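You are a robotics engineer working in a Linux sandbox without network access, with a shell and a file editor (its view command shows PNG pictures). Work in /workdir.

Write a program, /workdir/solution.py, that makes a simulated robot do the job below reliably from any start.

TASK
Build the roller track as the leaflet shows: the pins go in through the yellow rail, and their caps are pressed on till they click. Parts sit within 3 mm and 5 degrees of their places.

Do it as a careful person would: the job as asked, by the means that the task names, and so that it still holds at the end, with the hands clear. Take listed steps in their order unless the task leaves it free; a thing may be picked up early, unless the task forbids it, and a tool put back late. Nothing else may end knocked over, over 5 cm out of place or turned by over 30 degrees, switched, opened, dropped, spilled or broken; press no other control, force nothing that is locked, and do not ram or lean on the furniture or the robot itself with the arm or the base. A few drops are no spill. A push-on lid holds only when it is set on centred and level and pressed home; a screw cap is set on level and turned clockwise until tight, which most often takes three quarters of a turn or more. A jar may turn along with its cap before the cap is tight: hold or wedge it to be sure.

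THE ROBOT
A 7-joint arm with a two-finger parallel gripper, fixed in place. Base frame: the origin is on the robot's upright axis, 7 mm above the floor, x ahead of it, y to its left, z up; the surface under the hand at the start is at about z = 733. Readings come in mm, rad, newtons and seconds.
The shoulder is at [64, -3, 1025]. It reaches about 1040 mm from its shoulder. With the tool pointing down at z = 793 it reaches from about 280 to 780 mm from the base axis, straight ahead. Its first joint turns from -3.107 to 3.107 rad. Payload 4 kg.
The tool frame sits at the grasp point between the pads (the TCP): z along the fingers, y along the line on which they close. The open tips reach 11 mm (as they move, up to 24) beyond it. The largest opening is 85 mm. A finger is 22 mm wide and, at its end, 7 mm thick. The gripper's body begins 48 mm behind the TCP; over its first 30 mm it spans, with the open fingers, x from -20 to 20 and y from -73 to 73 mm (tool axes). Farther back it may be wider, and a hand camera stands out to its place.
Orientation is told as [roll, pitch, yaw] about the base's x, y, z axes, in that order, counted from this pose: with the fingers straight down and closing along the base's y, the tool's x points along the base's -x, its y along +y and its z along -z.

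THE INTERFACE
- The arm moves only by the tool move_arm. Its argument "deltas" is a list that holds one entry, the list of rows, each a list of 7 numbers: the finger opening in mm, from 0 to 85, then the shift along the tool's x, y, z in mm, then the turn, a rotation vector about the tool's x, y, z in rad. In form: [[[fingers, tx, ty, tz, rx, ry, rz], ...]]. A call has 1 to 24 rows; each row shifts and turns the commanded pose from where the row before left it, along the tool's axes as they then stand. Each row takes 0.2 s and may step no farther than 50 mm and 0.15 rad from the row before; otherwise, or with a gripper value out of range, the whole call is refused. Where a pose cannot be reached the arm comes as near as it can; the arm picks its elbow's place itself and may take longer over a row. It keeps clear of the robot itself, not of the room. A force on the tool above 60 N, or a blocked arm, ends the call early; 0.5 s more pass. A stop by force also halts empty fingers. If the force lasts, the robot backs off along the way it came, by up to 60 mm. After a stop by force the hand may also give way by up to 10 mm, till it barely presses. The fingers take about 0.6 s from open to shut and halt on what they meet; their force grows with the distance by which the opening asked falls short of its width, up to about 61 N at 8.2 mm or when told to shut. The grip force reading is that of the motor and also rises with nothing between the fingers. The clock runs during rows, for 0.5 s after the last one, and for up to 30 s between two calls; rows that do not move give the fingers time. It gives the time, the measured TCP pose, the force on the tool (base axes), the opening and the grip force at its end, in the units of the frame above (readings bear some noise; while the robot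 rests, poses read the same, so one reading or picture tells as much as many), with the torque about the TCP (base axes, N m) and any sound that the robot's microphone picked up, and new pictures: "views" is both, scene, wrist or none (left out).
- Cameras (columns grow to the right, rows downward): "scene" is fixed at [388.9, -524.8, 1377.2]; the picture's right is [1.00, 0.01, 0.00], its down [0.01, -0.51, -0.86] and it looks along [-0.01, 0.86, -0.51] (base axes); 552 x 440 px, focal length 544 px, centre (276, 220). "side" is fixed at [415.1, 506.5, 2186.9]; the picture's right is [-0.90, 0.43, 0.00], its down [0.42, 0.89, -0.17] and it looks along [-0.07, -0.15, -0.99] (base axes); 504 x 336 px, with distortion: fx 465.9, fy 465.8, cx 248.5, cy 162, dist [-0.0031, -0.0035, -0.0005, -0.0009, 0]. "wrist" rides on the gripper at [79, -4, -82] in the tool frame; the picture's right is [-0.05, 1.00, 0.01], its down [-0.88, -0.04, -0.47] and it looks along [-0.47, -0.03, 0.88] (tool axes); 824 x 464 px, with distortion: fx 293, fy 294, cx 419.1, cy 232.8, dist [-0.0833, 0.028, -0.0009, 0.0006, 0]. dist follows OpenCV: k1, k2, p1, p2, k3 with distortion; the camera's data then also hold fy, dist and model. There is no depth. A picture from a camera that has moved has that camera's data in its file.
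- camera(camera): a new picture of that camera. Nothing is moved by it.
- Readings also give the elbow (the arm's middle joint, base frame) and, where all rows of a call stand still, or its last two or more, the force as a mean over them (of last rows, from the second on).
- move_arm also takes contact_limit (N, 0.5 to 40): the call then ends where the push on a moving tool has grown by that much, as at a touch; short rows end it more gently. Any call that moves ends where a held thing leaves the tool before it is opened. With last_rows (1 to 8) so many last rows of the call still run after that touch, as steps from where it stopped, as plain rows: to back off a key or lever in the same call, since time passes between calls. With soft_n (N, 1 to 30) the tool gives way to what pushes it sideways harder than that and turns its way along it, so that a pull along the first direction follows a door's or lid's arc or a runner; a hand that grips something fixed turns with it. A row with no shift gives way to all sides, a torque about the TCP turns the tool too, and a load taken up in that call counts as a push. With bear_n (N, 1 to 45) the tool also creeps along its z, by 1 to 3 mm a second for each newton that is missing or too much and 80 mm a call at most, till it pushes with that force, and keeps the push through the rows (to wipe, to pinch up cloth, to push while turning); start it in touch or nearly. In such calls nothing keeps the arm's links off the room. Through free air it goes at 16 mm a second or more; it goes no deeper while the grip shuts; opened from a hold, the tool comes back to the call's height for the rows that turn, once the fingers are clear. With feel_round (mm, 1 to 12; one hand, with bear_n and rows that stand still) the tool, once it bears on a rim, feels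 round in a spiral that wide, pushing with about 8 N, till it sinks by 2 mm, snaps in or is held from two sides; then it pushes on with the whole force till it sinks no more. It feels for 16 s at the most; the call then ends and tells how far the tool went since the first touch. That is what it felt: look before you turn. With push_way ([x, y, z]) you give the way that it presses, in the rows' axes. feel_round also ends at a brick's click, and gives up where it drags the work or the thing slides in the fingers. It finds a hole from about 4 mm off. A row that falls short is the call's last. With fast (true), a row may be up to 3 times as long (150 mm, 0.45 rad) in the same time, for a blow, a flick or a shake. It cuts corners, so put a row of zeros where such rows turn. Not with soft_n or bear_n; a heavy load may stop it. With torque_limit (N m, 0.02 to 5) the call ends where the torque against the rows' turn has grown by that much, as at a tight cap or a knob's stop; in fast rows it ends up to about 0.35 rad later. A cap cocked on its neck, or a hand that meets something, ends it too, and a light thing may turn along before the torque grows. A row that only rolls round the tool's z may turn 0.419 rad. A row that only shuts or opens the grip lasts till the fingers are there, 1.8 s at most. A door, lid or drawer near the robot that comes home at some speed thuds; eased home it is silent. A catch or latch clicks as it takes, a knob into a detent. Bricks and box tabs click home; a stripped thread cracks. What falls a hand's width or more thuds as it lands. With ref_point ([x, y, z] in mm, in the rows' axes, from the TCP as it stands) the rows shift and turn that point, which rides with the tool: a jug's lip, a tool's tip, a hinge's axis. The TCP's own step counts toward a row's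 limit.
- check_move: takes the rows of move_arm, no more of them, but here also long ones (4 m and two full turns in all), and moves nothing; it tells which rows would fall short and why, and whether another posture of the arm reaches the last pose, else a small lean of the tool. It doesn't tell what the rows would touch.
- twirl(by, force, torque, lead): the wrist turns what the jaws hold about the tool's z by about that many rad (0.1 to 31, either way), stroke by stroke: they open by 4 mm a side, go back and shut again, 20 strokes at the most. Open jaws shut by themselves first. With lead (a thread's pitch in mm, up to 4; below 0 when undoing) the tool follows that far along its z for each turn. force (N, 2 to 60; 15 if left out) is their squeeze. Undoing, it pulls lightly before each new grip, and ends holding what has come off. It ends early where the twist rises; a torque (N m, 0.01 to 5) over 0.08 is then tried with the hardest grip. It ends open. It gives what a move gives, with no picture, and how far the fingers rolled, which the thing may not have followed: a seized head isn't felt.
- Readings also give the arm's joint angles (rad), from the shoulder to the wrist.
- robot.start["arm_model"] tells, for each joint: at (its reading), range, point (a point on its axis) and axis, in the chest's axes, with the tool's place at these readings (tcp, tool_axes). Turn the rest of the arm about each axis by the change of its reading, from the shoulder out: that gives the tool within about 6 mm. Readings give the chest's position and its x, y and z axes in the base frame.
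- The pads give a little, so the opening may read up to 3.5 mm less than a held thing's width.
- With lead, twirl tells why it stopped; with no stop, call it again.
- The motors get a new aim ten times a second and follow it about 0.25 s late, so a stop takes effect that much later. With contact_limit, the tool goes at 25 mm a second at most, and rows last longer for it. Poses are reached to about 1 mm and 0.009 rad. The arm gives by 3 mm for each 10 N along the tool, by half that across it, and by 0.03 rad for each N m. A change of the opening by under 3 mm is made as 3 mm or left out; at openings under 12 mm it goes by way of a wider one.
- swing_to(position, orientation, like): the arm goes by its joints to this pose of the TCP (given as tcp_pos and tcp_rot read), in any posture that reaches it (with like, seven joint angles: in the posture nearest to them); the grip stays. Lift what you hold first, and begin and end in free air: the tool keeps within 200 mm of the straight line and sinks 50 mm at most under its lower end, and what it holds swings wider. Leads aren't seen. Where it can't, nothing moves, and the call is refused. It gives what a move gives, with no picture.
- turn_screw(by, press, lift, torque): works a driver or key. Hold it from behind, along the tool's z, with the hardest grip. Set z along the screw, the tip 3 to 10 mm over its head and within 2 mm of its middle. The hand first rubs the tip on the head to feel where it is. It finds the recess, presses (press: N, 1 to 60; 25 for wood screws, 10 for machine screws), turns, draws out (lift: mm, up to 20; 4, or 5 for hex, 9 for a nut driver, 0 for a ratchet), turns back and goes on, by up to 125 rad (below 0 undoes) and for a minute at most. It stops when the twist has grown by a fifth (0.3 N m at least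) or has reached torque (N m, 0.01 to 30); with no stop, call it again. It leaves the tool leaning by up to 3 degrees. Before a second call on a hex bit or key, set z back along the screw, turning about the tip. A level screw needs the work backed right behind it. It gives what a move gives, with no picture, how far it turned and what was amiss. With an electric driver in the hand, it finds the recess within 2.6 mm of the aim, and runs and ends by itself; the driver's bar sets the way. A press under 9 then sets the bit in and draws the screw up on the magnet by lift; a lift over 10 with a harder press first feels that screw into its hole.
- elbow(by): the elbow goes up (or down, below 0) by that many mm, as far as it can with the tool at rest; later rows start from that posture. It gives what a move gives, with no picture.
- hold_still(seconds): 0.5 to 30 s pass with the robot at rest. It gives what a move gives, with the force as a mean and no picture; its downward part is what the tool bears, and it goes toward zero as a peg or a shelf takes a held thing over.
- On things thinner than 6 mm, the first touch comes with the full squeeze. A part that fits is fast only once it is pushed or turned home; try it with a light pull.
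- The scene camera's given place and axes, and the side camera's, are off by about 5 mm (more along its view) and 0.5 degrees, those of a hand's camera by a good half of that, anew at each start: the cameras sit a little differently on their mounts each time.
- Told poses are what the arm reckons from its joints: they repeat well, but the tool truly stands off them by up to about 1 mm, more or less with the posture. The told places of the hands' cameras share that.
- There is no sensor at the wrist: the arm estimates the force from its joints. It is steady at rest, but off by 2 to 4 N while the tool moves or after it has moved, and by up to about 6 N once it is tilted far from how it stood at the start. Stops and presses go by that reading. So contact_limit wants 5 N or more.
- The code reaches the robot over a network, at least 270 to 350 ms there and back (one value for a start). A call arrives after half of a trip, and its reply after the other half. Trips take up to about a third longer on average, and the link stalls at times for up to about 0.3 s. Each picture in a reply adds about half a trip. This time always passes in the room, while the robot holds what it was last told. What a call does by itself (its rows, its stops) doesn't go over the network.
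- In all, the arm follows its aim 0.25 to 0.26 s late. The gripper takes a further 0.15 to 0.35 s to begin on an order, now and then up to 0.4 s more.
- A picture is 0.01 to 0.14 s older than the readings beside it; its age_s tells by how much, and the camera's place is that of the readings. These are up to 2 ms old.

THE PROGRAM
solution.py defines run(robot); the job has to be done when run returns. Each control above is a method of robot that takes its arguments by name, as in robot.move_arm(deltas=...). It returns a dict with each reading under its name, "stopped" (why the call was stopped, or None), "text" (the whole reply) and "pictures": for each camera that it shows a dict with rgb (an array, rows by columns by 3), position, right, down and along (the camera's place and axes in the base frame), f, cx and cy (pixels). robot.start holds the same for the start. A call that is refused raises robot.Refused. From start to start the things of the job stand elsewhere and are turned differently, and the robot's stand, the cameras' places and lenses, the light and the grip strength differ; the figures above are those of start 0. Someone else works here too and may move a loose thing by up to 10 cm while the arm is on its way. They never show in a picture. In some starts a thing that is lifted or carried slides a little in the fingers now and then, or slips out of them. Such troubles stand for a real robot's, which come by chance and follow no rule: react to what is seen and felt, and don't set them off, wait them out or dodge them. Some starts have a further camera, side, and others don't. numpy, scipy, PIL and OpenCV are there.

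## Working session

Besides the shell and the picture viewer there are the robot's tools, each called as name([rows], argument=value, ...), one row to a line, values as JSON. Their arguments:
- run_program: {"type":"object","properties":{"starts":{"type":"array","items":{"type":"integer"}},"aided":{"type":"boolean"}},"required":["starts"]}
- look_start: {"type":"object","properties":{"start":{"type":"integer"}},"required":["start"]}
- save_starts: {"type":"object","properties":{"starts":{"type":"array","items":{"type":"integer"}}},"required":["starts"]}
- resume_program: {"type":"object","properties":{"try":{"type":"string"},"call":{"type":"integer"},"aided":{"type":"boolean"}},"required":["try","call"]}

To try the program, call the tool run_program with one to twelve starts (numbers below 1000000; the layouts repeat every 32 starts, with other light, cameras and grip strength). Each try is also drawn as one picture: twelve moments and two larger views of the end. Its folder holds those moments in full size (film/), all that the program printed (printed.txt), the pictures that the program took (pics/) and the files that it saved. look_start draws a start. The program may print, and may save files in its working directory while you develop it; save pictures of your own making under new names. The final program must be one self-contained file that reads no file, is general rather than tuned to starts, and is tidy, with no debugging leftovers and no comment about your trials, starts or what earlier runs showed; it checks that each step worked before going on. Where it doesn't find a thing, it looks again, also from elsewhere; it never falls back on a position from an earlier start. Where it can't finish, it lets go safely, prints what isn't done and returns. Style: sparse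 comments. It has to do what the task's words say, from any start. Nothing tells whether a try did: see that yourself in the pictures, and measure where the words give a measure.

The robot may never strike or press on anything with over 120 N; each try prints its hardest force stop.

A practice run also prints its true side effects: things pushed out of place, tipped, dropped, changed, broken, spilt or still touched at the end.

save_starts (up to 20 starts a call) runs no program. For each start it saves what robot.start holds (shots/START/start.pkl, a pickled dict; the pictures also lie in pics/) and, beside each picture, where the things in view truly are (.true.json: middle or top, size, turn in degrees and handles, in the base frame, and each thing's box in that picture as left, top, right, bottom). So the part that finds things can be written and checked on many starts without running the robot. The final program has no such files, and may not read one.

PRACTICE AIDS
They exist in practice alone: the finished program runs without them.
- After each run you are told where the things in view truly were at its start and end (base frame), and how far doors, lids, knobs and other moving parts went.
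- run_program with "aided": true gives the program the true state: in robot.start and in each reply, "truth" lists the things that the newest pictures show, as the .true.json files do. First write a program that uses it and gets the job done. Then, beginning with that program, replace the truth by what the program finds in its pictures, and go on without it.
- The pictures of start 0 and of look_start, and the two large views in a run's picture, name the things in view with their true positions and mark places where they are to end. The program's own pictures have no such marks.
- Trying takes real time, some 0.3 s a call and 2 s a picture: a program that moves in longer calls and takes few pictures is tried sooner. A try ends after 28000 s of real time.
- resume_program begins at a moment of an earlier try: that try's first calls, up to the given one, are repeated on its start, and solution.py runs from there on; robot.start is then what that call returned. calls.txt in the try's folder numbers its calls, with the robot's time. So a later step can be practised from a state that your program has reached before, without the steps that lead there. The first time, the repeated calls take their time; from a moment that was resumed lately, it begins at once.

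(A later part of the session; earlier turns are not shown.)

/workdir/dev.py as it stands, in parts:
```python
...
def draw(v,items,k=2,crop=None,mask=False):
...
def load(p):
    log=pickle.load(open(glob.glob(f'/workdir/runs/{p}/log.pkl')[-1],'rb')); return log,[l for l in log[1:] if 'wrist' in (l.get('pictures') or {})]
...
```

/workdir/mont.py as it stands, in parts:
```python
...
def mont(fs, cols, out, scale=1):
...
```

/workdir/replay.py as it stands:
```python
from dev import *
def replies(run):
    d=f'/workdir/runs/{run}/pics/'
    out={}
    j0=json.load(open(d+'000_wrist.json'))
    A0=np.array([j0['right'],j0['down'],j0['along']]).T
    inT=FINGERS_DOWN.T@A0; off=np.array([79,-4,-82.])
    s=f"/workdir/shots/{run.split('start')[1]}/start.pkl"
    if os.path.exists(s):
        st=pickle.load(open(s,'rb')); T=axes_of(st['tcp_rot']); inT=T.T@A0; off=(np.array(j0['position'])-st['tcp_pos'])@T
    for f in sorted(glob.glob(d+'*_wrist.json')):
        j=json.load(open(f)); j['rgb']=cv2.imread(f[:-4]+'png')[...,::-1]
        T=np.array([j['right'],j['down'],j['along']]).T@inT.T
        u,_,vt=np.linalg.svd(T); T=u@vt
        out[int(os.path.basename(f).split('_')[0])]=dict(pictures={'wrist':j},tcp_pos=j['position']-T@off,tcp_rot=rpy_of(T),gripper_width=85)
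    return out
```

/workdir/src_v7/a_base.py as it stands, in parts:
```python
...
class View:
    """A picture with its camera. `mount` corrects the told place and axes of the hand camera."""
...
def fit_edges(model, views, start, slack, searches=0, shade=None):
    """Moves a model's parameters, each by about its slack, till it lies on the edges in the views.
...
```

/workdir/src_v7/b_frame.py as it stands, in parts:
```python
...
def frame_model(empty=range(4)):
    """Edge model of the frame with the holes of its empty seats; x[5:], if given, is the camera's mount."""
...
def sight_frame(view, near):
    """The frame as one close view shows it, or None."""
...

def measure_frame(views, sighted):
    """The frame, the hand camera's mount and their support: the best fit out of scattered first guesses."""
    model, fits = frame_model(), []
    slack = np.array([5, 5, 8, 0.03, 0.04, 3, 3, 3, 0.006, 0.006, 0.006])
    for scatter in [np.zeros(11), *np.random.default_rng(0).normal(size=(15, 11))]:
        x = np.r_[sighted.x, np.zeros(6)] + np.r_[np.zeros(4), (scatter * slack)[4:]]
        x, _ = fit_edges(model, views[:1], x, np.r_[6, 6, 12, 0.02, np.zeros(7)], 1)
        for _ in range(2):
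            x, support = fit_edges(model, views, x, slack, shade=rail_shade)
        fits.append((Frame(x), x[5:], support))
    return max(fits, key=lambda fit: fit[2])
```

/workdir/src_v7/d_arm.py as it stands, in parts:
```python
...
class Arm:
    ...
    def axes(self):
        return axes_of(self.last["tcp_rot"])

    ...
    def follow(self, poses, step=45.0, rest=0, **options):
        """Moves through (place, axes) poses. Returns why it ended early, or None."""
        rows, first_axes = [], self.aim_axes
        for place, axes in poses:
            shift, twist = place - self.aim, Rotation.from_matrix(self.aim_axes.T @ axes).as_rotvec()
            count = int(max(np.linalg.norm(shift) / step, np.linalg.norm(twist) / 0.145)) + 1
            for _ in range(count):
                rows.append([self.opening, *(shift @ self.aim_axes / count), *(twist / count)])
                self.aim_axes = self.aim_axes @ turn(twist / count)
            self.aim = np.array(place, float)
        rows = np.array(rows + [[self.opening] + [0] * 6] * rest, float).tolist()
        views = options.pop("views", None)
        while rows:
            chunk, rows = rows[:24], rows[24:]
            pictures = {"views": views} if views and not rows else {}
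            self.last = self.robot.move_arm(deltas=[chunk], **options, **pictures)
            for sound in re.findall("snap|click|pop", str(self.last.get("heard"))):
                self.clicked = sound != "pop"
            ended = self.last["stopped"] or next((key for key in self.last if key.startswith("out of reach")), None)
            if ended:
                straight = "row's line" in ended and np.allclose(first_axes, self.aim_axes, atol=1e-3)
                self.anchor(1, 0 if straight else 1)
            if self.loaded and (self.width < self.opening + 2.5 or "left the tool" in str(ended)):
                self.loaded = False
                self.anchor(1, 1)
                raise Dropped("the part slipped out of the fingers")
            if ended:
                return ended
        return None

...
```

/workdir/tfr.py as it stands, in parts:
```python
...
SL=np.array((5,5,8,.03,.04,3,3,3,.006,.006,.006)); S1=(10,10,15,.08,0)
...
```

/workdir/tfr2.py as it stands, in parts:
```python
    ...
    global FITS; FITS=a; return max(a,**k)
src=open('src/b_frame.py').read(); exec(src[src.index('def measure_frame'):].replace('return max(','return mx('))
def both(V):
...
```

run_program(starts=[1008,1009,1010,1011,1012,1013,1014,1015,1016,1017,1018,1019])

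```text
start 1008: the program ran to its end; ended at 801 s after 398 calls; force stops 0; side effects: none; picture: runs/044_start1008/film.png
truly, at the start (base frame, mm): roller middle [795.0, 272.0, 765.0], turned -107.0 degrees; axle pin middle [318.0, 634.0, 758.0], turned 86.0 degrees; roller middle [776.0, 216.0, 765.0], turned -105.0 degrees; axle pin middle [283.0, 598.0, 758.0], turned 86.0 degrees; roller middle [756.0, 160.0, 765.0], turned -105.0 degrees; axle pin middle [248.0, 563.0, 758.0], turned 175.0 degrees; roller middle [737.0, 105.0, 765.0], turned -97.0 degrees; axle pin middle [214.0, 528.0, 758.0], turned 175.0 degrees; axle cap middle [264.0, 351.0, 766.0], turned 44.0 degrees; axle cap middle [296.0, 384.0, 766.0], turned 44.0 degrees; axle cap middle [327.0, 417.0, 766.0], turned 44.0 degrees; axle cap middle [359.0, 449.0, 766.0], turned -63.0 degrees; cap board middle [311.0, 400.0, 745.0], turned -44.0 degrees; pin board middle [271.0, 575.0, 742.0], turned 135.0 degrees
truly, at the end (base frame, mm): roller middle [416.0, 288.0, 773.0], turned 44.0 degrees; axle pin middle [419.0, 286.0, 774.0], turned 44.0 degrees; roller middle [455.0, 325.0, 773.0], turned 44.0 degrees; axle pin middle [457.0, 323.0, 774.0], turned 44.0 degrees; roller middle [493.0, 362.0, 773.0], turned 43.0 degrees; axle pin middle [496.0, 360.0, 774.0], turned 43.0 degrees; roller middle [532.0, 399.0, 773.0], turned 44.0 degrees; axle pin middle [534.0, 397.0, 774.0], turned 44.0 degrees; axle cap middle [497.0, 436.0, 774.0], turned 45.0 degrees; axle cap middle [458.0, 399.0, 774.0], turned -139.0 degrees; axle cap middle [420.0, 362.0, 774.0], turned 44.0 degrees; axle cap middle [381.0, 325.0, 774.0], turned 44.0 degrees; cap board middle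 [311.0, 400.0, 745.0], turned -44.0 degrees; pin board middle [271.0, 575.0, 742.0], turned 135.0 degrees; leaflet middle [672.0, 633.0, 861.0], turned -49.0 degrees; roller board middle [766.0, 189.0, 744.0], turned 161.0 degrees
The track is built: four rollers, four pins, and four caps that clicked.

start 1009: the program ran to its end; ended at 752 s after 387 calls; force stops 0; side effects: none; picture: runs/044_start1009/film.png
truly, at the start (base frame, mm): roller middle [629.0, 81.0, 782.0], turned -123.0 degrees; axle pin middle [232.0, 358.0, 775.0], turned -28.0 degrees; roller middle [662.0, 131.0, 782.0], turned 57.0 degrees; axle pin middle [266.0, 395.0, 775.0], turned -42.0 degrees; roller middle [695.0, 181.0, 782.0], turned 57.0 degrees; axle pin middle [300.0, 433.0, 775.0], turned -42.0 degrees; roller middle [728.0, 232.0, 782.0], turned 57.0 degrees; axle pin middle [334.0, 470.0, 775.0], turned -57.0 degrees; axle cap middle [370.0, 333.0, 781.0], turned 29.0 degrees; axle cap middle [411.0, 356.0, 781.0], turned 29.0 degrees; axle cap middle [453.0, 379.0, 781.0], turned 29.0 degrees; axle cap middle [494.0, 402.0, 781.0], turned 30.0 degrees; cap board middle [432.0, 368.0, 761.0], turned -61.0 degrees; roller board middle [679.0, 156.0, 760.0], turned -33.0 degrees; pin board middle [277.0, 419.0, 759.0], turned -42.0 degrees
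truly, at the end (base frame, mm): roller middle [570.0, 293.0, 790.0], turned 43.0 degrees; axle pin middle [573.0, 291.0, 791.0], turned 43.0 degrees; roller middle [531.0, 256.0, 790.0], turned 43.0 degrees; axle pin middle [533.0, 254.0, 791.0], turned 43.0 degrees; roller middle [491.0, 218.0, 790.0], turned 43.0 degrees; axle pin middle [493.0, 216.0, 791.0], turned 43.0 degrees; roller middle [452.0, 181.0, 790.0], turned 43.0 degrees; axle pin middle [454.0, 178.0, 791.0], turned 43.0 degrees; axle cap middle [535.0, 331.0, 791.0], turned -137.0 degrees; axle cap middle [495.0, 294.0, 791.0], turned -137.0 degrees; axle cap middle [455.0, 256.0, 791.0], turned -137.0 degrees; axle cap middle [416.0, 219.0, 791.0], turned 47.0 degrees; cap board middle [432.0, 368.0, 761.0], turned -61.0 degrees; roller board middle [678.0, 155.0, 760.0], turned -33.0 degrees; pin board middle [277.0, 420.0, 759.0], turned -42.0 degrees; leaflet middle [713.0, 502.0, 880.0], turned -40.0 degrees
The track is built: four rollers, four pins, and four caps that clicked.

start 1010: the program ran to its end; ended at 821 s after 415 calls; force stops 0; side effects: none; picture: runs/044_start1010/film.png
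truly, at the start (base frame, mm): roller middle [177.0, 332.0, 785.0], turned -124.0 degrees; axle pin middle [697.0, -53.0, 771.0], turned -177.0 degrees; roller middle [215.0, 379.0, 785.0], turned -126.0 degrees; axle pin middle [709.0, 15.0, 778.0], turned -89.0 degrees; roller middle [254.0, 426.0, 785.0], turned 47.0 degrees; axle pin middle [691.0, 65.0, 778.0], turned 57.0 degrees; roller middle [293.0, 473.0, 785.0], turned 51.0 degrees; axle pin middle [687.0, 115.0, 778.0], turned 3.0 degrees; axle cap middle [373.0, 372.0, 783.0], turned 124.0 degrees; axle cap middle [400.0, 413.0, 783.0], turned 126.0 degrees; axle cap middle [426.0, 453.0, 783.0], turned 125.0 degrees; axle cap middle [452.0, 494.0, 783.0], turned 112.0 degrees; cap board middle [413.0, 433.0, 763.0], turned -33.0 degrees; leaflet middle [788.0, 381.0, 888.0], turned -53.0 degrees; roller board middle [235.0, 403.0, 764.0], turned -39.0 degrees; pin board middle [685.0, 39.0, 762.0], turned 4.0 degrees
truly, at the end (base frame, mm): roller middle [529.0, 258.0, 794.0], turned 41.0 degrees; axle pin middle [532.0, 256.0, 794.0], turned 41.0 degrees; roller middle [488.0, 222.0, 794.0], turned 41.0 degrees; axle pin middle [407.0, 148.0, 794.0], turned 41.0 degrees; roller middle [447.0, 186.0, 794.0], turned 41.0 degrees; axle pin middle [490.0, 220.0, 794.0], turned 41.0 degrees; roller middle [405.0, 150.0, 794.0], turned 41.0 degrees; axle pin middle [449.0, 184.0, 794.0], turned 41.0 degrees; axle cap middle [495.0, 298.0, 794.0], turned 41.0 degrees; axle cap middle [454.0, 262.0, 794.0], turned 41.0 degrees; axle cap middle [412.0, 226.0, 794.0], turned 41.0 degrees; axle cap middle [371.0, 190.0, 794.0], turned 41.0 degrees; cap board middle [412.0, 432.0, 763.0], turned -33.0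 degrees; roller board middle [234.0, 402.0, 764.0], turned -39.0 degrees; pin board middle [685.0, 38.0, 762.0], turned 4.0 degrees; leaflet middle [788.0, 381.0, 888.0], turned -53.0 degrees
The track is built: four rollers, four pins, and four caps that clicked.

start 1011: the program ran to its end; ended at 754 s after 397 calls; force stops 0; side effects: none; picture: runs/044_start1011/film.png
truly, at the start (base frame, mm): roller middle [711.0, 18.0, 769.0], turned -25.0 degrees; axle pin middle [261.0, 421.0, 762.0], turned 4.0 degrees; roller middle [739.0, 68.0, 769.0], turned -119.0 degrees; axle pin middle [308.0, 433.0, 762.0], turned 4.0 degrees; roller middle [767.0, 118.0, 769.0], turned -119.0 degrees; axle pin middle [355.0, 444.0, 762.0], turned 5.0 degrees; roller middle [795.0, 168.0, 769.0], turned -26.0 degrees; axle pin middle [401.0, 456.0, 762.0], turned 4.0 degrees; axle cap middle [436.0, 343.0, 769.0], turned 19.0 degrees; axle cap middle [482.0, 360.0, 769.0], turned 18.0 degrees; axle cap middle [528.0, 377.0, 769.0], turned 38.0 degrees; axle cap middle [574.0, 393.0, 769.0], turned 18.0 degrees; cap board middle [505.0, 368.0, 750.0], turned -70.0 degrees; pin board middle [329.0, 446.0, 747.0], turned -76.0 degrees
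truly, at the end (base frame, mm): roller middle [611.0, 210.0, 777.0], turned 41.0 degrees; axle pin middle [613.0, 208.0, 778.0], turned 41.0 degrees; roller middle [572.0, 175.0, 777.0], turned 41.0 degrees; axle pin middle [574.0, 173.0, 778.0], turned 41.0 degrees; roller middle [533.0, 142.0, 777.0], turned 41.0 degrees; axle pin middle [534.0, 139.0, 778.0], turned 41.0 degrees; roller middle [494.0, 107.0, 777.0], turned 41.0 degrees; axle pin middle [495.0, 105.0, 778.0], turned 41.0 degrees; axle cap middle [578.0, 247.0, 778.0], turned 41.0 degrees; axle cap middle [539.0, 213.0, 778.0], turned -139.0 degrees; axle cap middle [500.0, 179.0, 778.0], turned 41.0 degrees; axle cap middle [461.0, 145.0, 778.0], turned -139.0 degrees; cap board middle [504.0, 368.0, 750.0], turned -70.0 degrees; roller board middle [753.0, 92.0, 749.0], turned -29.0 degrees; leaflet middle [847.0, 314.0, 860.0], turned -45.0 degrees; pin board middle [328.0, 446.0, 747.0], turned -76.0 degrees
The track is built: four rollers, four pins, and four caps that clicked.

start 1012: the program ran to its end; ended at 777 s after 402 calls; force stops 0; side effects: none; picture: runs/044_start1012/film.png
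truly, at the start (base frame, mm): roller middle [663.0, 73.0, 774.0], turned -52.0 degrees; axle pin middle [292.0, 614.0, 768.0], turned 163.0 degrees; roller middle [618.0, 38.0, 774.0], turned 128.0 degrees; axle pin middle [278.0, 568.0, 768.0], turned 163.0 degrees; roller middle [572.0, 2.0, 774.0], turned -52.0 degrees; axle pin middle [264.0, 522.0, 768.0], turned 163.0 degrees; roller middle [527.0, -33.0, 774.0], turned -52.0 degrees; axle pin middle [250.0, 475.0, 768.0], turned 163.0 degrees; axle cap middle [205.0, 268.0, 772.0], turned -60.0 degrees; axle cap middle [249.0, 293.0, 772.0], turned -11.0 degrees; axle cap middle [293.0, 317.0, 772.0], turned -165.0 degrees; axle cap middle [337.0, 342.0, 772.0], turned -42.0 degrees; roller board middle [595.0, 20.0, 754.0], turned 128.0 degrees; cap board middle [271.0, 305.0, 754.0], turned -61.0 degrees
truly, at the end (base frame, mm): roller middle [358.0, 206.0, 783.0], turned 41.0 degrees; axle pin middle [360.0, 203.0, 783.0], turned 41.0 degrees; roller middle [398.0, 239.0, 783.0], turned 41.0 degrees; axle pin middle [400.0, 237.0, 783.0], turned 41.0 degrees; roller middle [437.0, 273.0, 783.0], turned 41.0 degrees; axle pin middle [439.0, 271.0, 783.0], turned 41.0 degrees; roller middle [477.0, 307.0, 783.0], turned 41.0 degrees; axle pin middle [479.0, 305.0, 783.0], turned 41.0 degrees; axle cap middle [444.0, 345.0, 783.0], turned 41.0 degrees; axle cap middle [404.0, 311.0, 783.0], turned 47.0 degrees; axle cap middle [365.0, 277.0, 783.0], turned 41.0 degrees; axle cap middle [326.0, 243.0, 783.0], turned 41.0 degrees; cap board middle [271.0, 305.0, 754.0], turned -61.0 degrees; pin board middle [279.0, 543.0, 752.0], turned 163.0 degrees; roller board middle [595.0, 20.0, 754.0], turned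 128.0 degrees; leaflet middle [670.0, 524.0, 875.0], turned -54.0 degrees
The track is built: four rollers, four pins, and four caps that clicked.

start 1013: the program ran to its end; ended at 859 s after 422 calls; force stops 0; side effects: none; picture: runs/044_start1013/film.png
truly, at the start (base frame, mm): roller middle [835.0, 192.0, 780.0], turned -54.0 degrees; axle pin middle [364.0, 640.0, 773.0], turned 170.0 degrees; roller middle [788.0, 159.0, 780.0], turned -145.0 degrees; axle pin middle [352.0, 593.0, 773.0], turned 180.0 degrees; roller middle [740.0, 126.0, 780.0], turned -139.0 degrees; axle pin middle [339.0, 546.0, 773.0], turned 151.0 degrees; roller middle [692.0, 93.0, 780.0], turned -145.0 degrees; axle pin middle [327.0, 499.0, 773.0], turned 160.0 degrees; axle cap middle [425.0, 359.0, 781.0], turned -6.0 degrees; axle cap middle [437.0, 402.0, 781.0], turned -106.0 degrees; axle cap middle [448.0, 445.0, 781.0], turned -106.0 degrees; axle cap middle [459.0, 488.0, 781.0], turned -106.0 degrees; cap board middle [442.0, 424.0, 760.0], turned -15.0 degrees; pin board middle [353.0, 568.0, 758.0], turned 165.0 degrees
truly, at the end (base frame, mm): roller middle [459.0, 261.0, 788.0], turned 39.0 degrees; axle pin middle [461.0, 258.0, 789.0], turned 39.0 degrees; roller middle [500.0, 293.0, 788.0], turned 39.0 degrees; axle pin middle [502.0, 291.0, 789.0], turned 39.0 degrees; roller middle [541.0, 326.0, 788.0], turned 39.0 degrees; axle pin middle [543.0, 324.0, 789.0], turned 39.0 degrees; roller middle [582.0, 359.0, 788.0], turned 39.0 degrees; axle pin middle [584.0, 357.0, 789.0], turned 39.0 degrees; axle cap middle [551.0, 398.0, 789.0], turned -142.0 degrees; axle cap middle [510.0, 366.0, 789.0], turned -144.0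 degrees; axle cap middle [469.0, 333.0, 789.0], turned -141.0 degrees; axle cap middle [428.0, 300.0, 789.0], turned -142.0 degrees; cap board middle [441.0, 421.0, 760.0], turned -15.0 degrees; pin board middle [353.0, 568.0, 758.0], turned 165.0 degrees; leaflet middle [730.0, 533.0, 871.0], turned -59.0 degrees; roller board middle [763.0, 141.0, 760.0], turned 125.0 degrees
Setback: the cap did not click
The track is built: four rollers, four pins, and four caps that clicked.

start 1014: the program ran to its end; ended at 818 s after 397 calls; force stops 0; side effects: none; picture: runs/044_start1014/film.png
truly, at the start (base frame, mm): roller middle [221.0, 642.0, 767.0], turned 54.0 degrees; axle pin middle [623.0, 151.0, 760.0], turned -35.0 degrees; roller middle [258.0, 691.0, 767.0], turned 54.0 degrees; axle pin middle [653.0, 193.0, 760.0], turned -35.0 degrees; roller middle [295.0, 740.0, 767.0], turned -125.0 degrees; axle pin middle [682.0, 236.0, 760.0], turned -35.0 degrees; roller middle [332.0, 789.0, 767.0], turned 54.0 degrees; axle pin middle [711.0, 278.0, 760.0], turned -35.0 degrees; axle cap middle [291.0, 427.0, 765.0], turned 148.0 degrees; axle cap middle [310.0, 470.0, 765.0], turned 145.0 degrees; axle cap middle [328.0, 513.0, 765.0], turned 168.0 degrees; axle cap middle [347.0, 556.0, 765.0], turned 137.0 degrees; cap board middle [319.0, 492.0, 745.0], turned -24.0 degrees; roller board middle [277.0, 715.0, 746.0], turned -37.0 degrees
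truly, at the end (base frame, mm): roller middle [509.0, 459.0, 776.0], turned 46.0 degrees; axle pin middle [511.0, 457.0, 777.0], turned 46.0 degrees; roller middle [471.0, 419.0, 776.0], turned 46.0 degrees; axle pin middle [473.0, 417.0, 777.0], turned 46.0 degrees; roller middle [432.0, 379.0, 776.0], turned 46.0 degrees; axle pin middle [434.0, 377.0, 777.0], turned 46.0 degrees; roller middle [394.0, 338.0, 776.0], turned 46.0 degrees; axle pin middle [396.0, 336.0, 777.0], turned 46.0 degrees; axle cap middle [471.0, 496.0, 777.0], turned 46.0 degrees; axle cap middle [432.0, 456.0, 777.0], turned 47.0 degrees; axle cap middle [394.0, 415.0, 777.0], turned -134.0 degrees; axle cap middle [356.0, 375.0, 777.0], turned -137.0 degrees; cap board middle [320.0, 493.0, 745.0], turned -24.0 degrees; leaflet middle [601.0, 634.0, 861.0], turned -49.0 degrees; pin board middle [661.0, 219.0, 744.0], turned -35.0 degrees; roller board middle [278.0, 716.0, 746.0], turned -37.0 degrees
The track is built: four rollers, four pins, and four caps that clicked.

start 1015: the program ran to its end; ended at 854 s after 367 calls; force stops 0; side effects: track cap board tipped; track cap board is still touched; track cap is still touched; picture: runs/044_start1015/film.png
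truly, at the start (base frame, mm): roller middle [683.0, 328.0, 775.0], turned 52.0 degrees; axle pin middle [322.0, 742.0, 768.0], turned 119.0 degrees; roller middle [642.0, 282.0, 775.0], turned 48.0 degrees; axle pin middle [277.0, 717.0, 768.0], turned 119.0 degrees; roller middle [602.0, 237.0, 775.0], turned 48.0 degrees; axle pin middle [232.0, 692.0, 768.0], turned 119.0 degrees; roller middle [561.0, 191.0, 775.0], turned 51.0 degrees; axle pin middle [188.0, 667.0, 768.0], turned 119.0 degrees; axle cap middle [348.0, 529.0, 774.0], turned -59.0 degrees; axle cap middle [367.0, 572.0, 774.0], turned -114.0 degrees; axle cap middle [387.0, 615.0, 774.0], turned -114.0 degrees; axle cap middle [406.0, 658.0, 774.0], turned 1.0 degrees; cap board middle [377.0, 594.0, 754.0], turned -24.0 degrees; roller board middle [622.0, 260.0, 754.0], turned 138.0 degrees
truly, at the end (base frame, mm): roller middle [473.0, 411.0, 784.0], turned -132.0 degrees; axle pin middle [437.0, 369.0, 784.0], turned -132.0 degrees; roller middle [435.0, 371.0, 784.0], turned -132.0 degrees; axle pin middle [476.0, 408.0, 784.0], turned -132.0 degrees; roller middle [509.0, 453.0, 784.0], turned 48.0 degrees; axle pin middle [511.0, 451.0, 784.0], turned 48.0 degrees; roller middle [546.0, 493.0, 783.0], turned 47.0 degrees; axle pin middle [595.0, 449.0, 785.0], turned 48.0 degrees; axle cap middle [182.0, 660.0, 786.0], turned -178.0 degrees; axle cap middle [445.0, 544.0, 748.0], turned 23.0 degrees; axle cap middle [436.0, 497.0, 751.0], turned -121.0 degrees; axle cap middle [380.0, 467.0, 748.0], turned 11.0 degrees; cap board middle [237.0, 610.0, 778.0], turned -149.0 degrees; pin board middle [248.0, 700.0, 752.0], turned 120.0 degrees
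Setback: stopped in row 5: the arm was blocked; the commanded pose is now the measured one
Setback: stopped in row 1: the force on the tool changed by as much as was asked; the commanded pose now lies on the row's line, as far along as the tool got
Setback: stopped in row 1: the force on the tool changed by as much as was asked; the commanded pose now lies on the row's line, as far along as the tool got
Setback: stopped in row 4: the force on the tool changed by as much as was asked; the commanded pose now lies on the row's line, as far along as the tool got
Setback: stopped in row 3: the force on the tool changed by as much as was asked; the commanded pose now lies on the row's line, as far along as the tool got
Setback: stopped in row 3: the force on the tool changed by as much as was asked; the commanded pose now lies on the row's line, as far along as the tool got
Setback: stopped in row 3: the force on the tool changed by as much as was asked; the commanded pose now lies on the row's line, as far along as the tool got
Setback: stopped in row 4: the force on the tool changed by as much as was asked; the commanded pose now lies on the row's line, as far along as the tool got
Setback: stopped in row 3: the force on the tool changed by as much as was asked; the commanded pose now lies on the row's line, as far along as the tool got
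Setback: stopped in row 3: the force on the tool changed by as much as was asked; the commanded pose now lies on the row's line, as far along as the tool got
Setback: stopped in row 3: the force on the tool changed by as much as was asked; the commanded pose now lies on the row's line, as far along as the tool got
Not finished, as stopped in row 3: the force on the tool changed by as much as was asked; the commanded pose now lies on the row's line, as far along as the tool got. Still to be fitted: 0 rollers, 0 pins, 4 caps.

start 1016: the program ran to its end; ended at 886 s after 450 calls; force stops 0; side effects: none; picture: runs/044_start1016/film.png
truly, at the start (base frame, mm): roller middle [658.0, 164.0, 767.0], turned 32.0 degrees; axle pin middle [239.0, 568.0, 760.0], turned 149.0 degrees; roller middle [609.0, 133.0, 767.0], turned 32.0 degrees; axle pin middle [194.0, 512.0, 753.0], turned -34.0 degrees; roller middle [559.0, 102.0, 767.0], turned 32.0 degrees; axle pin middle [172.0, 474.0, 753.0], turned -38.0 degrees; roller middle [510.0, 71.0, 767.0], turned -153.0 degrees; axle pin middle [157.0, 447.0, 760.0], turned 149.0 degrees; axle cap middle [301.0, 348.0, 767.0], turned 162.0 degrees; axle cap middle [317.0, 396.0, 767.0], turned -57.0 degrees; axle cap middle [333.0, 444.0, 767.0], turned -71.0 degrees; axle cap middle [349.0, 493.0, 767.0], turned -43.0 degrees; roller board middle [584.0, 118.0, 746.0], turned 122.0 degrees
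truly, at the end (base frame, mm): roller middle [412.0, 240.0, 775.0], turned 42.0 degrees; axle pin middle [532.0, 343.0, 776.0], turned 42.0 degrees; roller middle [451.0, 274.0, 775.0], turned 42.0 degrees; axle pin middle [415.0, 237.0, 776.0], turned 42.0 degrees; roller middle [490.0, 310.0, 775.0], turned 42.0 degrees; axle pin middle [454.0, 272.0, 776.0], turned 42.0 degrees; roller middle [530.0, 345.0, 775.0], turned 42.0 degrees; axle pin middle [493.0, 307.0, 776.0], turned 42.0 degrees; axle cap middle [496.0, 382.0, 776.0], turned 42.0 degrees; axle cap middle [457.0, 347.0, 776.0], turned -138.0 degrees; axle cap middle [418.0, 312.0, 776.0], turned 42.0 degrees; axle cap middle [379.0, 277.0, 776.0], turned 42.0 degrees; cap board middle [325.0, 420.0, 747.0], turned -18.0 degrees; roller board middle [584.0, 118.0, 746.0], turned 122.0 degrees; leaflet middle [710.0, 444.0, 865.0], turned -58.0 degrees; pin board middle [203.0, 504.0, 744.0], turned 146.0 degrees
Setback: the fingers met something beside the pin
The track is built: four rollers, four pins, and four caps that clicked.

start 1017: the program ran to its end; ended at 816 s after 432 calls; force stops 0; side effects: none; picture: runs/044_start1017/film.png
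truly, at the start (base frame, mm): roller middle [601.0, 130.0, 774.0], turned 135.0 degrees; axle pin middle [241.0, 507.0, 760.0], turned 133.0 degrees; roller middle [645.0, 172.0, 774.0], turned -139.0 degrees; axle pin middle [298.0, 548.0, 767.0], turned -30.0 degrees; roller middle [689.0, 215.0, 774.0], turned 44.0 degrees; axle pin middle [334.0, 585.0, 767.0], turned -63.0 degrees; roller middle [733.0, 257.0, 774.0], turned 135.0 degrees; axle pin middle [370.0, 621.0, 767.0], turned -52.0 degrees; axle cap middle [373.0, 417.0, 773.0], turned 135.0 degrees; axle cap middle [409.0, 454.0, 773.0], turned 149.0 degrees; axle cap middle [446.0, 490.0, 773.0], turned 135.0 degrees; axle cap middle [482.0, 527.0, 773.0], turned 135.0 degrees; pin board middle [310.0, 572.0, 751.0], turned -45.0 degrees; cap board middle [428.0, 472.0, 753.0], turned -45.0 degrees
truly, at the end (base frame, mm): roller middle [552.0, 377.0, 783.0], turned 47.0 degrees; axle pin middle [555.0, 375.0, 784.0], turned 47.0 degrees; roller middle [514.0, 337.0, 783.0], turned 46.0 degrees; axle pin middle [517.0, 335.0, 784.0], turned 46.0 degrees; roller middle [476.0, 297.0, 783.0], turned 47.0 degrees; axle pin middle [478.0, 295.0, 784.0], turned 47.0 degrees; roller middle [438.0, 257.0, 783.0], turned 47.0 degrees; axle pin middle [441.0, 255.0, 784.0], turned 47.0 degrees; axle cap middle [514.0, 414.0, 784.0], turned -134.0 degrees; axle cap middle [476.0, 374.0, 784.0], turned -134.0 degrees; axle cap middle [438.0, 334.0, 784.0], turned 47.0 degrees; axle cap middle [400.0, 293.0, 784.0], turned 47.0 degrees; cap board middle [428.0, 472.0, 753.0], turned -45.0 degrees; roller board middle [667.0, 193.0, 753.0], turned -46.0 degrees; pin board middle [310.0, 572.0, 751.0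], turned -45.0 degrees; leaflet middle [780.0, 463.0, 863.0], turned -43.0 degrees
Setback: the fingers did not close on the cap
The track is built: four rollers, four pins, and four caps that clicked.

start 1018: the program ran to its end; ended at 780 s after 391 calls; force stops 0; side effects: none; picture: runs/044_start1018/film.png
truly, at the start (base frame, mm): roller middle [379.0, 448.0, 776.0], turned 28.0 degrees; axle pin middle [639.0, -46.0, 769.0], turned -99.0 degrees; roller middle [428.0, 482.0, 776.0], turned -139.0 degrees; axle pin middle [691.0, -55.0, 769.0], turned 32.0 degrees; roller middle [478.0, 517.0, 776.0], turned 35.0 degrees; axle pin middle [739.0, -33.0, 769.0], turned -93.0 degrees; roller middle [527.0, 551.0, 776.0], turned -139.0 degrees; axle pin middle [789.0, -26.0, 769.0], turned -66.0 degrees; axle cap middle [348.0, 211.0, 775.0], turned 146.0 degrees; axle cap middle [376.0, 251.0, 775.0], turned 146.0 degrees; axle cap middle [403.0, 291.0, 775.0], turned 146.0 degrees; axle cap middle [431.0, 331.0, 775.0], turned 146.0 degrees; cap board middle [390.0, 271.0, 755.0], turned -34.0 degrees; roller board middle [453.0, 500.0, 755.0], turned -55.0 degrees
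truly, at the end (base frame, mm): roller middle [616.0, 274.0, 785.0], turned 43.0 degrees; axle pin middle [618.0, 272.0, 785.0], turned 43.0 degrees; roller middle [576.0, 237.0, 785.0], turned 43.0 degrees; axle pin middle [578.0, 235.0, 785.0], turned 43.0 degrees; roller middle [537.0, 199.0, 785.0], turned 43.0 degrees; axle pin middle [539.0, 197.0, 785.0], turned 43.0 degrees; roller middle [497.0, 162.0, 785.0], turned 44.0 degrees; axle pin middle [499.0, 160.0, 785.0], turned 43.0 degrees; axle cap middle [580.0, 312.0, 785.0], turned 44.0 degrees; axle cap middle [540.0, 275.0, 785.0], turned -137.0 degrees; axle cap middle [501.0, 237.0, 785.0], turned -138.0 degrees; axle cap middle [461.0, 200.0, 785.0], turned 44.0 degrees; cap board middle [390.0, 272.0, 755.0], turned -35.0 degrees; leaflet middle [795.0, 341.0, 866.0], turned -43.0 degrees; roller board middle [454.0, 500.0, 755.0], turned -56.0 degrees; pin board middle [713.0, -28.0, 753.0], turned -82.0 degrees
The track is built: four rollers, four pins, and four caps that clicked.

start 1019: the program ran to its end; ended at 813 s after 410 calls; force stops 0; side effects: none; picture: runs/044_start1019/film.png
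truly, at the start (base frame, mm): roller middle [242.0, 533.0, 775.0], turned 59.0 degrees; axle pin middle [624.0, 142.0, 769.0], turned -45.0 degrees; roller middle [272.0, 583.0, 775.0], turned 59.0 degrees; axle pin middle [652.0, 182.0, 769.0], turned -26.0 degrees; roller middle [301.0, 633.0, 775.0], turned -121.0 degrees; axle pin middle [680.0, 222.0, 769.0], turned -45.0 degrees; roller middle [330.0, 683.0, 775.0], turned 59.0 degrees; axle pin middle [708.0, 261.0, 769.0], turned -26.0 degrees; axle cap middle [360.0, 462.0, 774.0], turned -66.0 degrees; axle cap middle [383.0, 500.0, 774.0], turned -120.0 degrees; axle cap middle [405.0, 539.0, 774.0], turned -120.0 degrees; axle cap middle [428.0, 577.0, 774.0], turned -120.0 degrees; pin board middle [660.0, 206.0, 753.0], turned -35.0 degrees
truly, at the end (base frame, mm): roller middle [572.0, 419.0, 784.0], turned 46.0 degrees; axle pin middle [574.0, 417.0, 784.0], turned 46.0 degrees; roller middle [535.0, 382.0, 784.0], turned 46.0 degrees; axle pin middle [537.0, 380.0, 784.0], turned 46.0 degrees; roller middle [498.0, 344.0, 784.0], turned 46.0 degrees; axle pin middle [501.0, 342.0, 784.0], turned 46.0 degrees; roller middle [462.0, 307.0, 784.0], turned 46.0 degrees; axle pin middle [464.0, 304.0, 784.0], turned 46.0 degrees; axle cap middle [536.0, 454.0, 784.0], turned -135.0 degrees; axle cap middle [499.0, 417.0, 784.0], turned 46.0 degrees; axle cap middle [463.0, 379.0, 784.0], turned 49.0 degrees; axle cap middle [426.0, 342.0, 784.0], turned -134.0 degrees; cap board middle [393.0, 518.0, 755.0], turned -31.0 degrees; pin board middle [660.0, 206.0, 753.0], turned -35.0 degrees; leaflet middle [730.0, 509.0, 867.0], turned -29.0 degrees; roller board middle [286.0, 608.0, 755.0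], turned -31.0 degrees
The track is built: four rollers, four pins, and four caps that clicked.
```

View /workdir/runs/044_start1015/film.png

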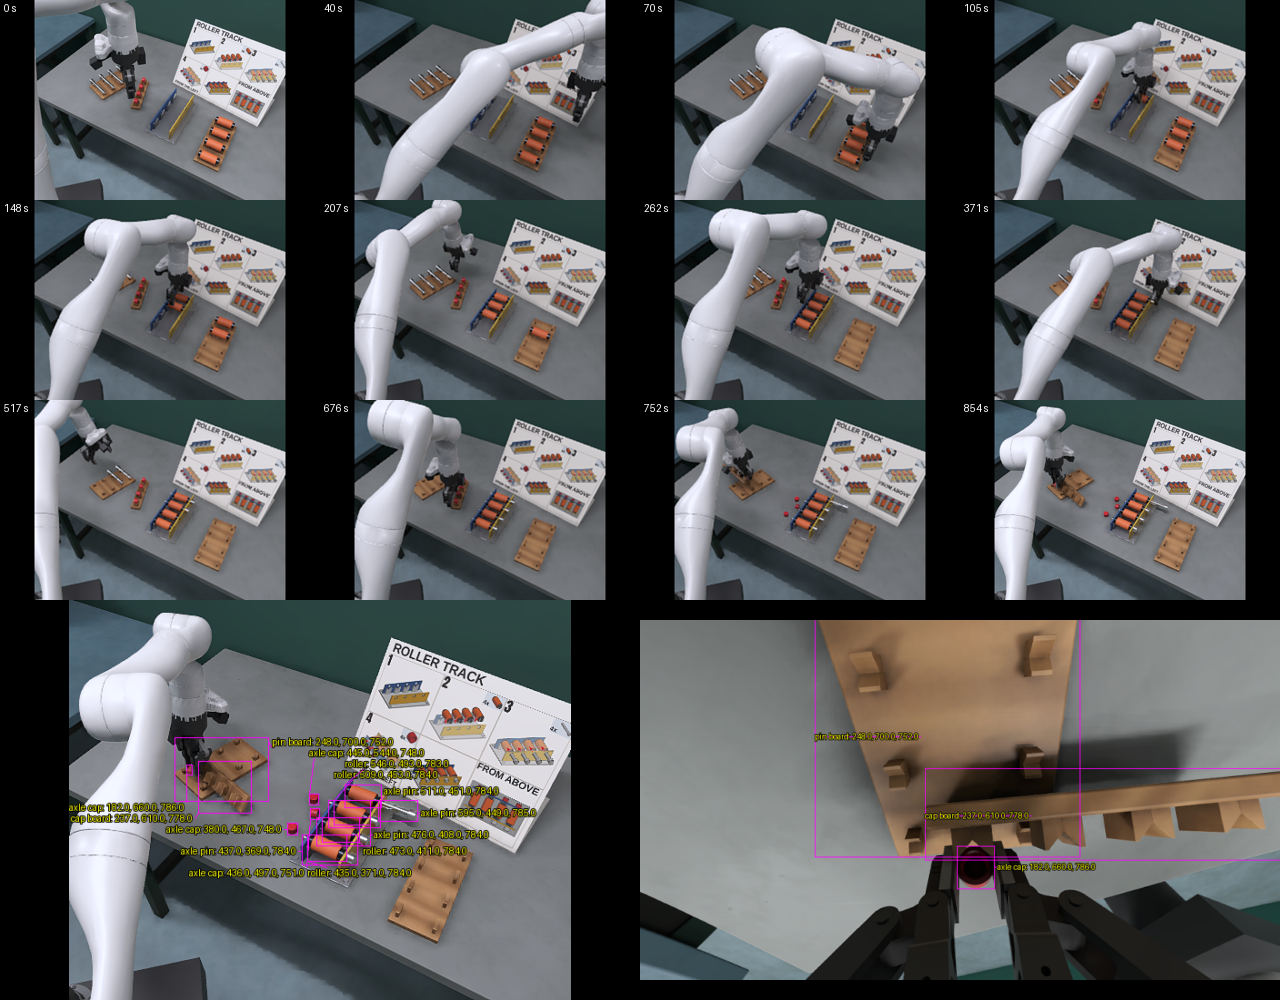

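```bash
cd /workdir && cat > t1015.py <<'EOF'
from replay import *
R=replies('044_start1015'); ks=sorted(R)[1:]
V=[View(R[k]) for k in ks[:7]]; f,m,s=measure_frame(V,sight_frame(V[0],V[0].tcp)); print(f.x,m,s)
T={int(l.split()[0]):l.split()[1:] for l in open('runs/044_start1015/calls.txt')}
print([(k,v[0],v[2]) for k,v in T.items() if v[2]!='move_arm'])
for k in ks[30:]:
    r=R[k]; print(k,T[k][0],np.array(r['tcp_pos']).round().astype(int),np.degrees(r['tcp_rot']).round().astype(int),end=' | ')
EOF
python3 t1015.py
```

```text
[492.26 432.45 782.94   0.84   0.98] [-1.32 -4.14  4.84 -0.    0.01 -0.02] 0.73784804
[(3, '5.3', 'swing_to'), (227, '517.0', 'elbow')]
124 243.5 [471 412 832] [  0  -1 138] | 128 250.6 [326 670 872] [-15   0 151] | 130 253.4 [347 606 854] [-15   0 151] | 132 256.1 [397 693 855] [-16   0 150] | 135 273.2 [601 319 875] [ -1   0 140] | 137 275.6 [608 248 853] [ -1   0 140] | 140 280.7 [671 326 853] [  0   0 140] | 142 291.1 [641 283 838] [  0  -1 139] | 154 316.4 [434 372 839] [  0   0 139] | 160 331.5 [433 372 832] [  0   0 138] | 163 336.6 [507 416 871] [  0   0 139] | 166 341.7 [477 449 870] [  0   0 -42] | 169 351.2 [162 690 904] [ -4   0 120] | 172 363.7 [142 621 873] [ -3   0 120] | 174 371.0 [238 675 873] [ -3   0 120] | 176 378.1 [145 713 833] [ 15  -7 -62] | 190 415.5 [662 355 821] [ -6  -5 139] | 201 441.9 [619 427 834] [  0   0 139] | 223 507.6 [194 710 902] [ -9   0 121] | 225 510.6 [176 642 872] [ -9   0 120] | 227 517.0 [273 696 871] [ -9   0 120] | 230 523.2 [181 732 831] [ 24  -7 -63] | 241 550.0 [627 316 822] [  0  -4 138] | 249 573.0 [583 385 834] [ -1   0 139] | 272 627.7 [228 727 898] [-15   0 120] | 274 633.0 [212 660 870] [-15   0 120] | 276 640.8 [308 715 870] [-15   0 120] | 278 644.0 [233 751 831] [ 21   0 -59] | 288 659.8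 [588 276 819] [  0   4 138] | 297 683.3 [546 344 834] [  0   0 138] | 304 694.2 [262 746 894] [-21   0 120] | 306 701.0 [248 680 866] [-22   0 120] | 308 705.1 [343 736 867] [-22   0 120] | 311 709.7 [267 769 830] [ 30   0 -59] | 320 724.9 [581 269 823] [  0   4 138] | 329 747.7 [509 303 834] [  0   0 138] | 336 764.9 [507 416 871] [ -1   0 138] | 338 772.8 [476 449 870] [  0   0 -42] | 340 776.0 [401 511 875] [  0   0 -23] | 342 784.0 [375 577 853] [  0   0 -23] | 344 787.4 [335 486 852] [  0   0 -23] | 347 797.3 [352 529 841] [  0  -7 -22] | 356 821.5 [484 549 838] [ -1   0 139] | 367 854.0 [631 435 835] [ -4   0 138] | Traceback (most recent call last):
  File "/workdir/t1015.py", line 7, in <module>
    r=R[k]; print(k,T[k][0],np.array(r['tcp_pos']).round().astype(int),np.degrees(r['tcp_rot']).round().astype(int),end=' | ')
                    ~^^^
KeyError: 371
```

```bash
cd /workdir && cat > t1015.py <<'EOF'
from tfr import *
R=replies('044_start1015'); ks=sorted(R)[1:]
pickle.dump([R[k] for k in ks[:7]],open('frs/1015.pkl','wb'))
V=[View(R[k]) for k in ks[:7]]
def mx(a,**k):
    global FITS; FITS=a; return max(a,**k)
src=open('src/b_frame.py').read(); exec(src[src.index('def measure_frame'):].replace('return max(','return mx('))
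f0=sight_frame(V[0],V[0].tcp); print(f0.x)
f,m,s=measure_frame(V,f0)
for g in sorted(FITS,key=lambda g:-g[2])[:6]: print(g[0].x,g[1][:3],g[1][3:]*1000,round(g[2],2))
print(open('runs/042_start375/notes.txt').readline())
x=np.r_[f.x,m]
for v in V: print(round(fit_edges(frame_model(),[v],x,np.r_[.001,np.zeros(10)])[1],2),end=' ')
mont([draw(v,[(frame_model(),x)],k=1.4,crop=((412,240),140,230)) for v in V[1:]],2,'v/a.png')
print({k:v for k,v in R[ks[0]]['pictures']['wrist'].items() if k!='rgb'})
EOF
python3 t1015.py
```

```text
[490.72 432.64 793.29   0.82   0.96]
[492.26 432.45 782.94   0.84   0.98] [-1.32 -4.14  4.84] [ -4.73   6.68 -16.  ] 0.74
[492.26 432.45 782.93   0.84   0.98] [-1.34 -4.16  4.86] [ -4.81   6.73 -15.76] 0.74
[492.26 432.44 782.95   0.84   0.98] [-1.31 -4.14  4.83] [ -4.73   6.64 -15.62] 0.73
[492.26 432.44 782.96   0.84   0.98] [-1.28 -4.13  4.84] [ -4.73   6.51 -15.75] 0.73
[492.26 432.44 782.94   0.84   0.98] [-1.3  -4.15  4.84] [ -4.77   6.59 -15.76] 0.73
[492.26 432.43 782.98   0.84   0.98] [-1.32 -4.06  4.83] [ -4.51   6.7  -15.45] 0.73
#17 frame [490.7 431.8 784.4 0.83 0.98 1.2 1.5 -2.8 -0.00 -0.00 -0.01] 0.96

0.9 0.95 0.54 0.95 0.82 0.6 0.47 {'position': [406.6, 497.7, 1020.3], 'right': [0.7639, 0.6442, 0.0362], 'down': [0.587, -0.7172, 0.3758], 'along': [0.2681, -0.2659, -0.9261], 'f': 262.2, 'cx': 421.4, 'cy': 236.0, 'fy': 262.2, 'dist': [-0.0362, 0.0085, -0.0008, -0.0009, 0], 'model': 'radial', 'age_s': 0.093}
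```

View /workdir/v/a.png

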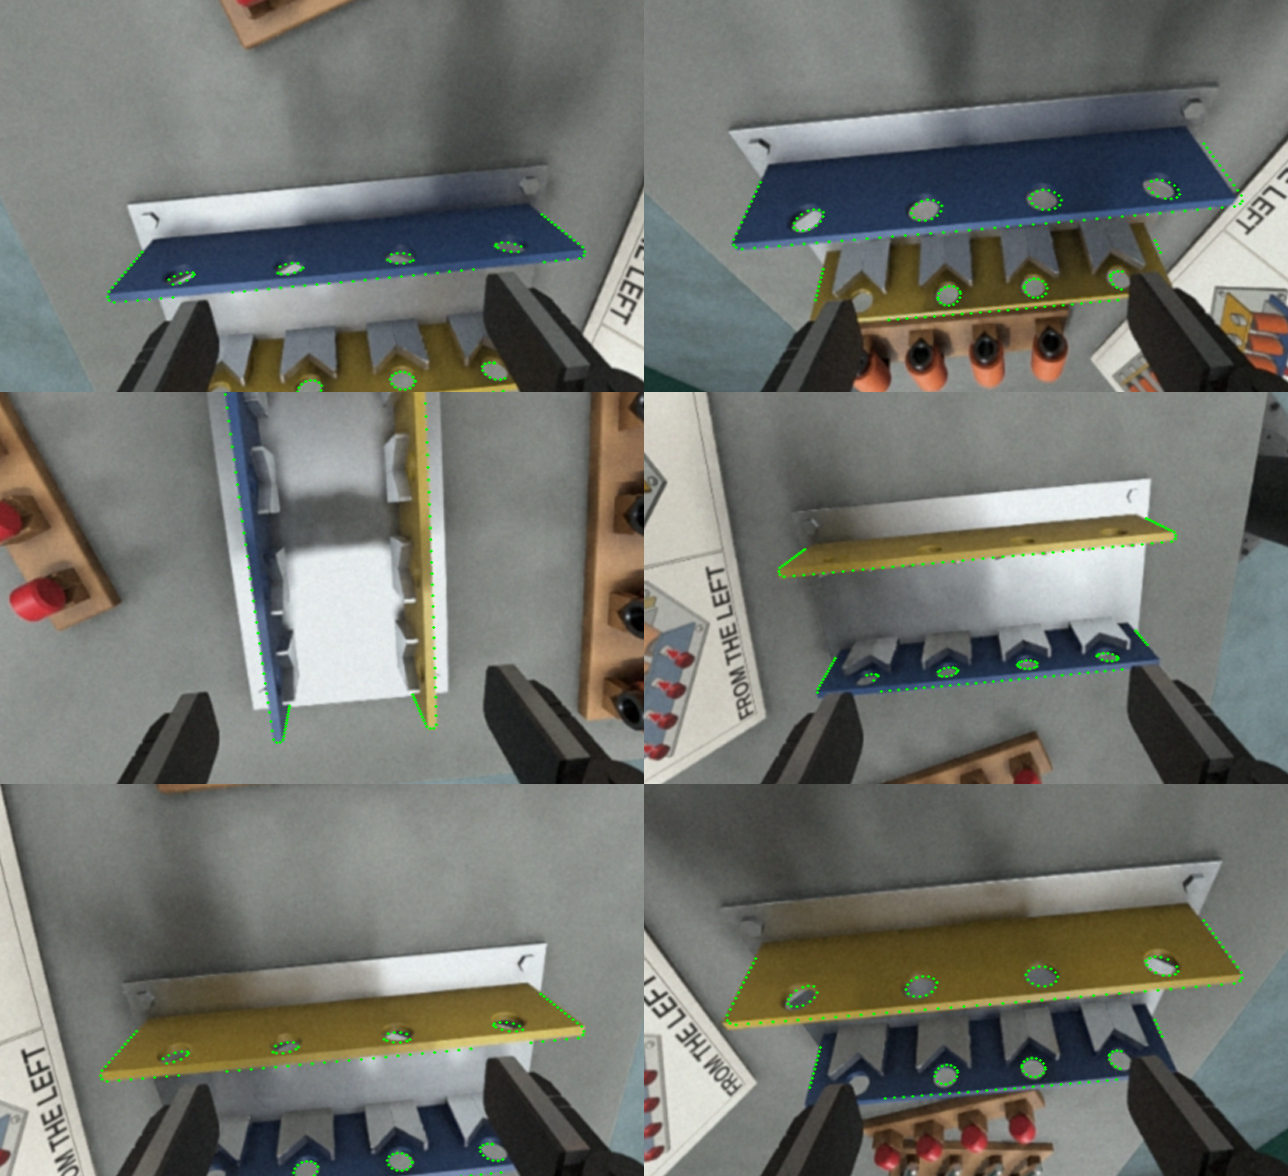

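```bash
cd /workdir && cat > t1015.py <<'EOF'
from tfr import *
log,RR=load('042_start375'); V=[View(r) for r in RR[:7]]; f,m,s=measure_frame(V,sight_frame(V[0],V[0].tcp))
for R in RR[:7],pickle.load(open('frs/1015.pkl','rb')):
  for r in R:
    v=View(r); best=None,0
    for m0 in np.zeros(6),np.array([-1.3,-4.1,4.8,-.0047,.0067,-.016]):
        x=np.r_[f.x,m0]
        for _ in range(4): x,s=fit_edges(frame_model(),[v],x,np.r_[np.zeros(5),SL[5:]*2],shade=rail_shade)
        if s>best[1]: best=x,s
    x,s=best; print(x[5:8],x[8:]*1000,round(s,2),r['pictures']['wrist']['age_s'])
  print()
EOF
python3 t1015.py; head -22 runs/044_start1015/calls.txt | awk '{printf "%s ",$2}'; echo; head -22 runs/042_start375/calls.txt | awk '{printf "%s ",$2}'
```

```text
[ 1.3   1.68 -3.06] [-1.4  -3.59 -4.82] 0.96 0.024
[ 0.79  2.   -2.96] [ 0.34 -1.25 -4.83] 0.95 0.036
[ 1.29  1.77 -2.67] [ 0.7  -3.42 -4.49] 0.96 0.044
[ 0.99  1.71 -2.72] [-0.71 -2.27 -5.74] 0.98 0.04
[ 1.38  1.64 -2.7 ] [-0.87 -4.23 -5.72] 0.97 0.049
[ 1.29  1.34 -2.72] [-2.11 -4.3  -6.79] 0.94 0.051
[ 1.38  1.4  -2.73] [-3.04 -4.05 -6.74] 0.95 0.03

[ -2.55 -15.09  -3.09] [-53.92   5.32  -5.23] 0.77 0.093
[-0.21 -4.59  2.62] [-5.87 -2.33 -6.2 ] 0.97 0.093
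[-0.33 -8.56  1.04] [-33.11   3.81  -4.29] 0.86 0.109
[-2.12 -2.29  3.32] [-5.66  6.51 -5.63] 0.95 0.112
[ 1.65 -0.57  3.28] [ 7.63  3.9  -1.66] 0.92 0.097
[ 1.07 -0.37  2.76] [ 7.9   4.63 -3.73] 0.9 0.115
[ 1.8  -6.07  4.3 ] [-20.49   6.19   0.93] 0.79 0.099

1.4 2.4 5.3 9.1 10.4 12.2 13.5 15.2 16.5 20.3 21.5 24.9 26.1 27.5 28.8 30.7 31.9 39.8 41.8 44.1 46.1 47.8 
1.4 2.5 4.9 9.6 10.8 12.8 14.1 16.1 17.3 21.0 22.3 25.8 27.1 28.6 29.8 31.8 33.1 41.3 42.8 44.4 46.4 48.3 
```

```bash
cd /workdir && cat > tin.py <<'EOF'
from tfr import *
def lens_model():
    base=frame_model()
    def model(x,view,full):
        out=base(x[:11],view,full); P=out[0] if full else out
        q=(P-view.eye)@view.axes; n=q[:,:2]/q[:,2:]; r2=(n*n).sum(1,keepdims=True)
        n=n*(1+x[11]+x[12]*np.array([1,-1])+x[15]*r2)+x[13:15]/view.focal+np.c_[x[16]*n[:,1],0*r2]
        P=np.c_[n*q[:,2:],q[:,2]]@view.axes.T+view.eye
        return (P,*out[1:]) if full else P
    return model
for s in sys.argv[1:]:
    V=[View(r) for r in pickle.load(open(f'frs/{s}.pkl','rb'))]; f,m,s0=measure_frame(V,sight_frame(V[0],V[0].tcp))
    x=np.r_[f.x,m,np.zeros(6)]
    for _ in range(6): x,s1=fit_edges(lens_model(),V,x,np.r_[SL,.01,.005,4,4,.02,.01],shade=rail_shade)
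    print(s,s0,s1,f.x,x[:8],x[8:13]*1000,x[13:15],x[15:]*1000)
    print([round(float(fit_edges(lens_model(),[v],x,np.r_[.001,np.zeros(16)])[1]),2) for v in V])
EOF
python3 tin.py 1015 371 357
```

```text
1015 0.73784804 0.7404795 [492.26 432.45 782.94   0.84   0.98] [492.31 432.44 782.63   0.84   0.98  -0.8   -4.93   3.55] [ -5.4    8.54 -14.57   3.5   -1.17] [ 1.2  -0.52] [ 6.08 -1.81]
[0.9, 0.95, 0.59, 0.95, 0.85, 0.55, 0.51]
371 0.8072348 0.8130786 [551.16 158.7  778.09   0.71   0.93] [551.19 158.74 777.97   0.71   0.93   2.17  -1.71  -7.21] [  2.11 -12.85   9.52  -7.11  -1.18] [-3.13 -1.47] [-2.57  2.42]
[0.86, 0.58, 0.79, 0.95, 0.93, 0.94, 0.69]
357 0.8183564 0.8166902 [539.96 233.28 776.63   0.76   0.99] [540.03 233.25 775.81   0.76   0.99   0.69  -3.16   1.38] [ 1.23  2.02 -1.43 -4.87 -1.98] [ 1.54 -2.18] [-0.81 -2.07]
[0.92, 0.89, 0.69, 0.95, 0.93, 0.78, 0.7]
```

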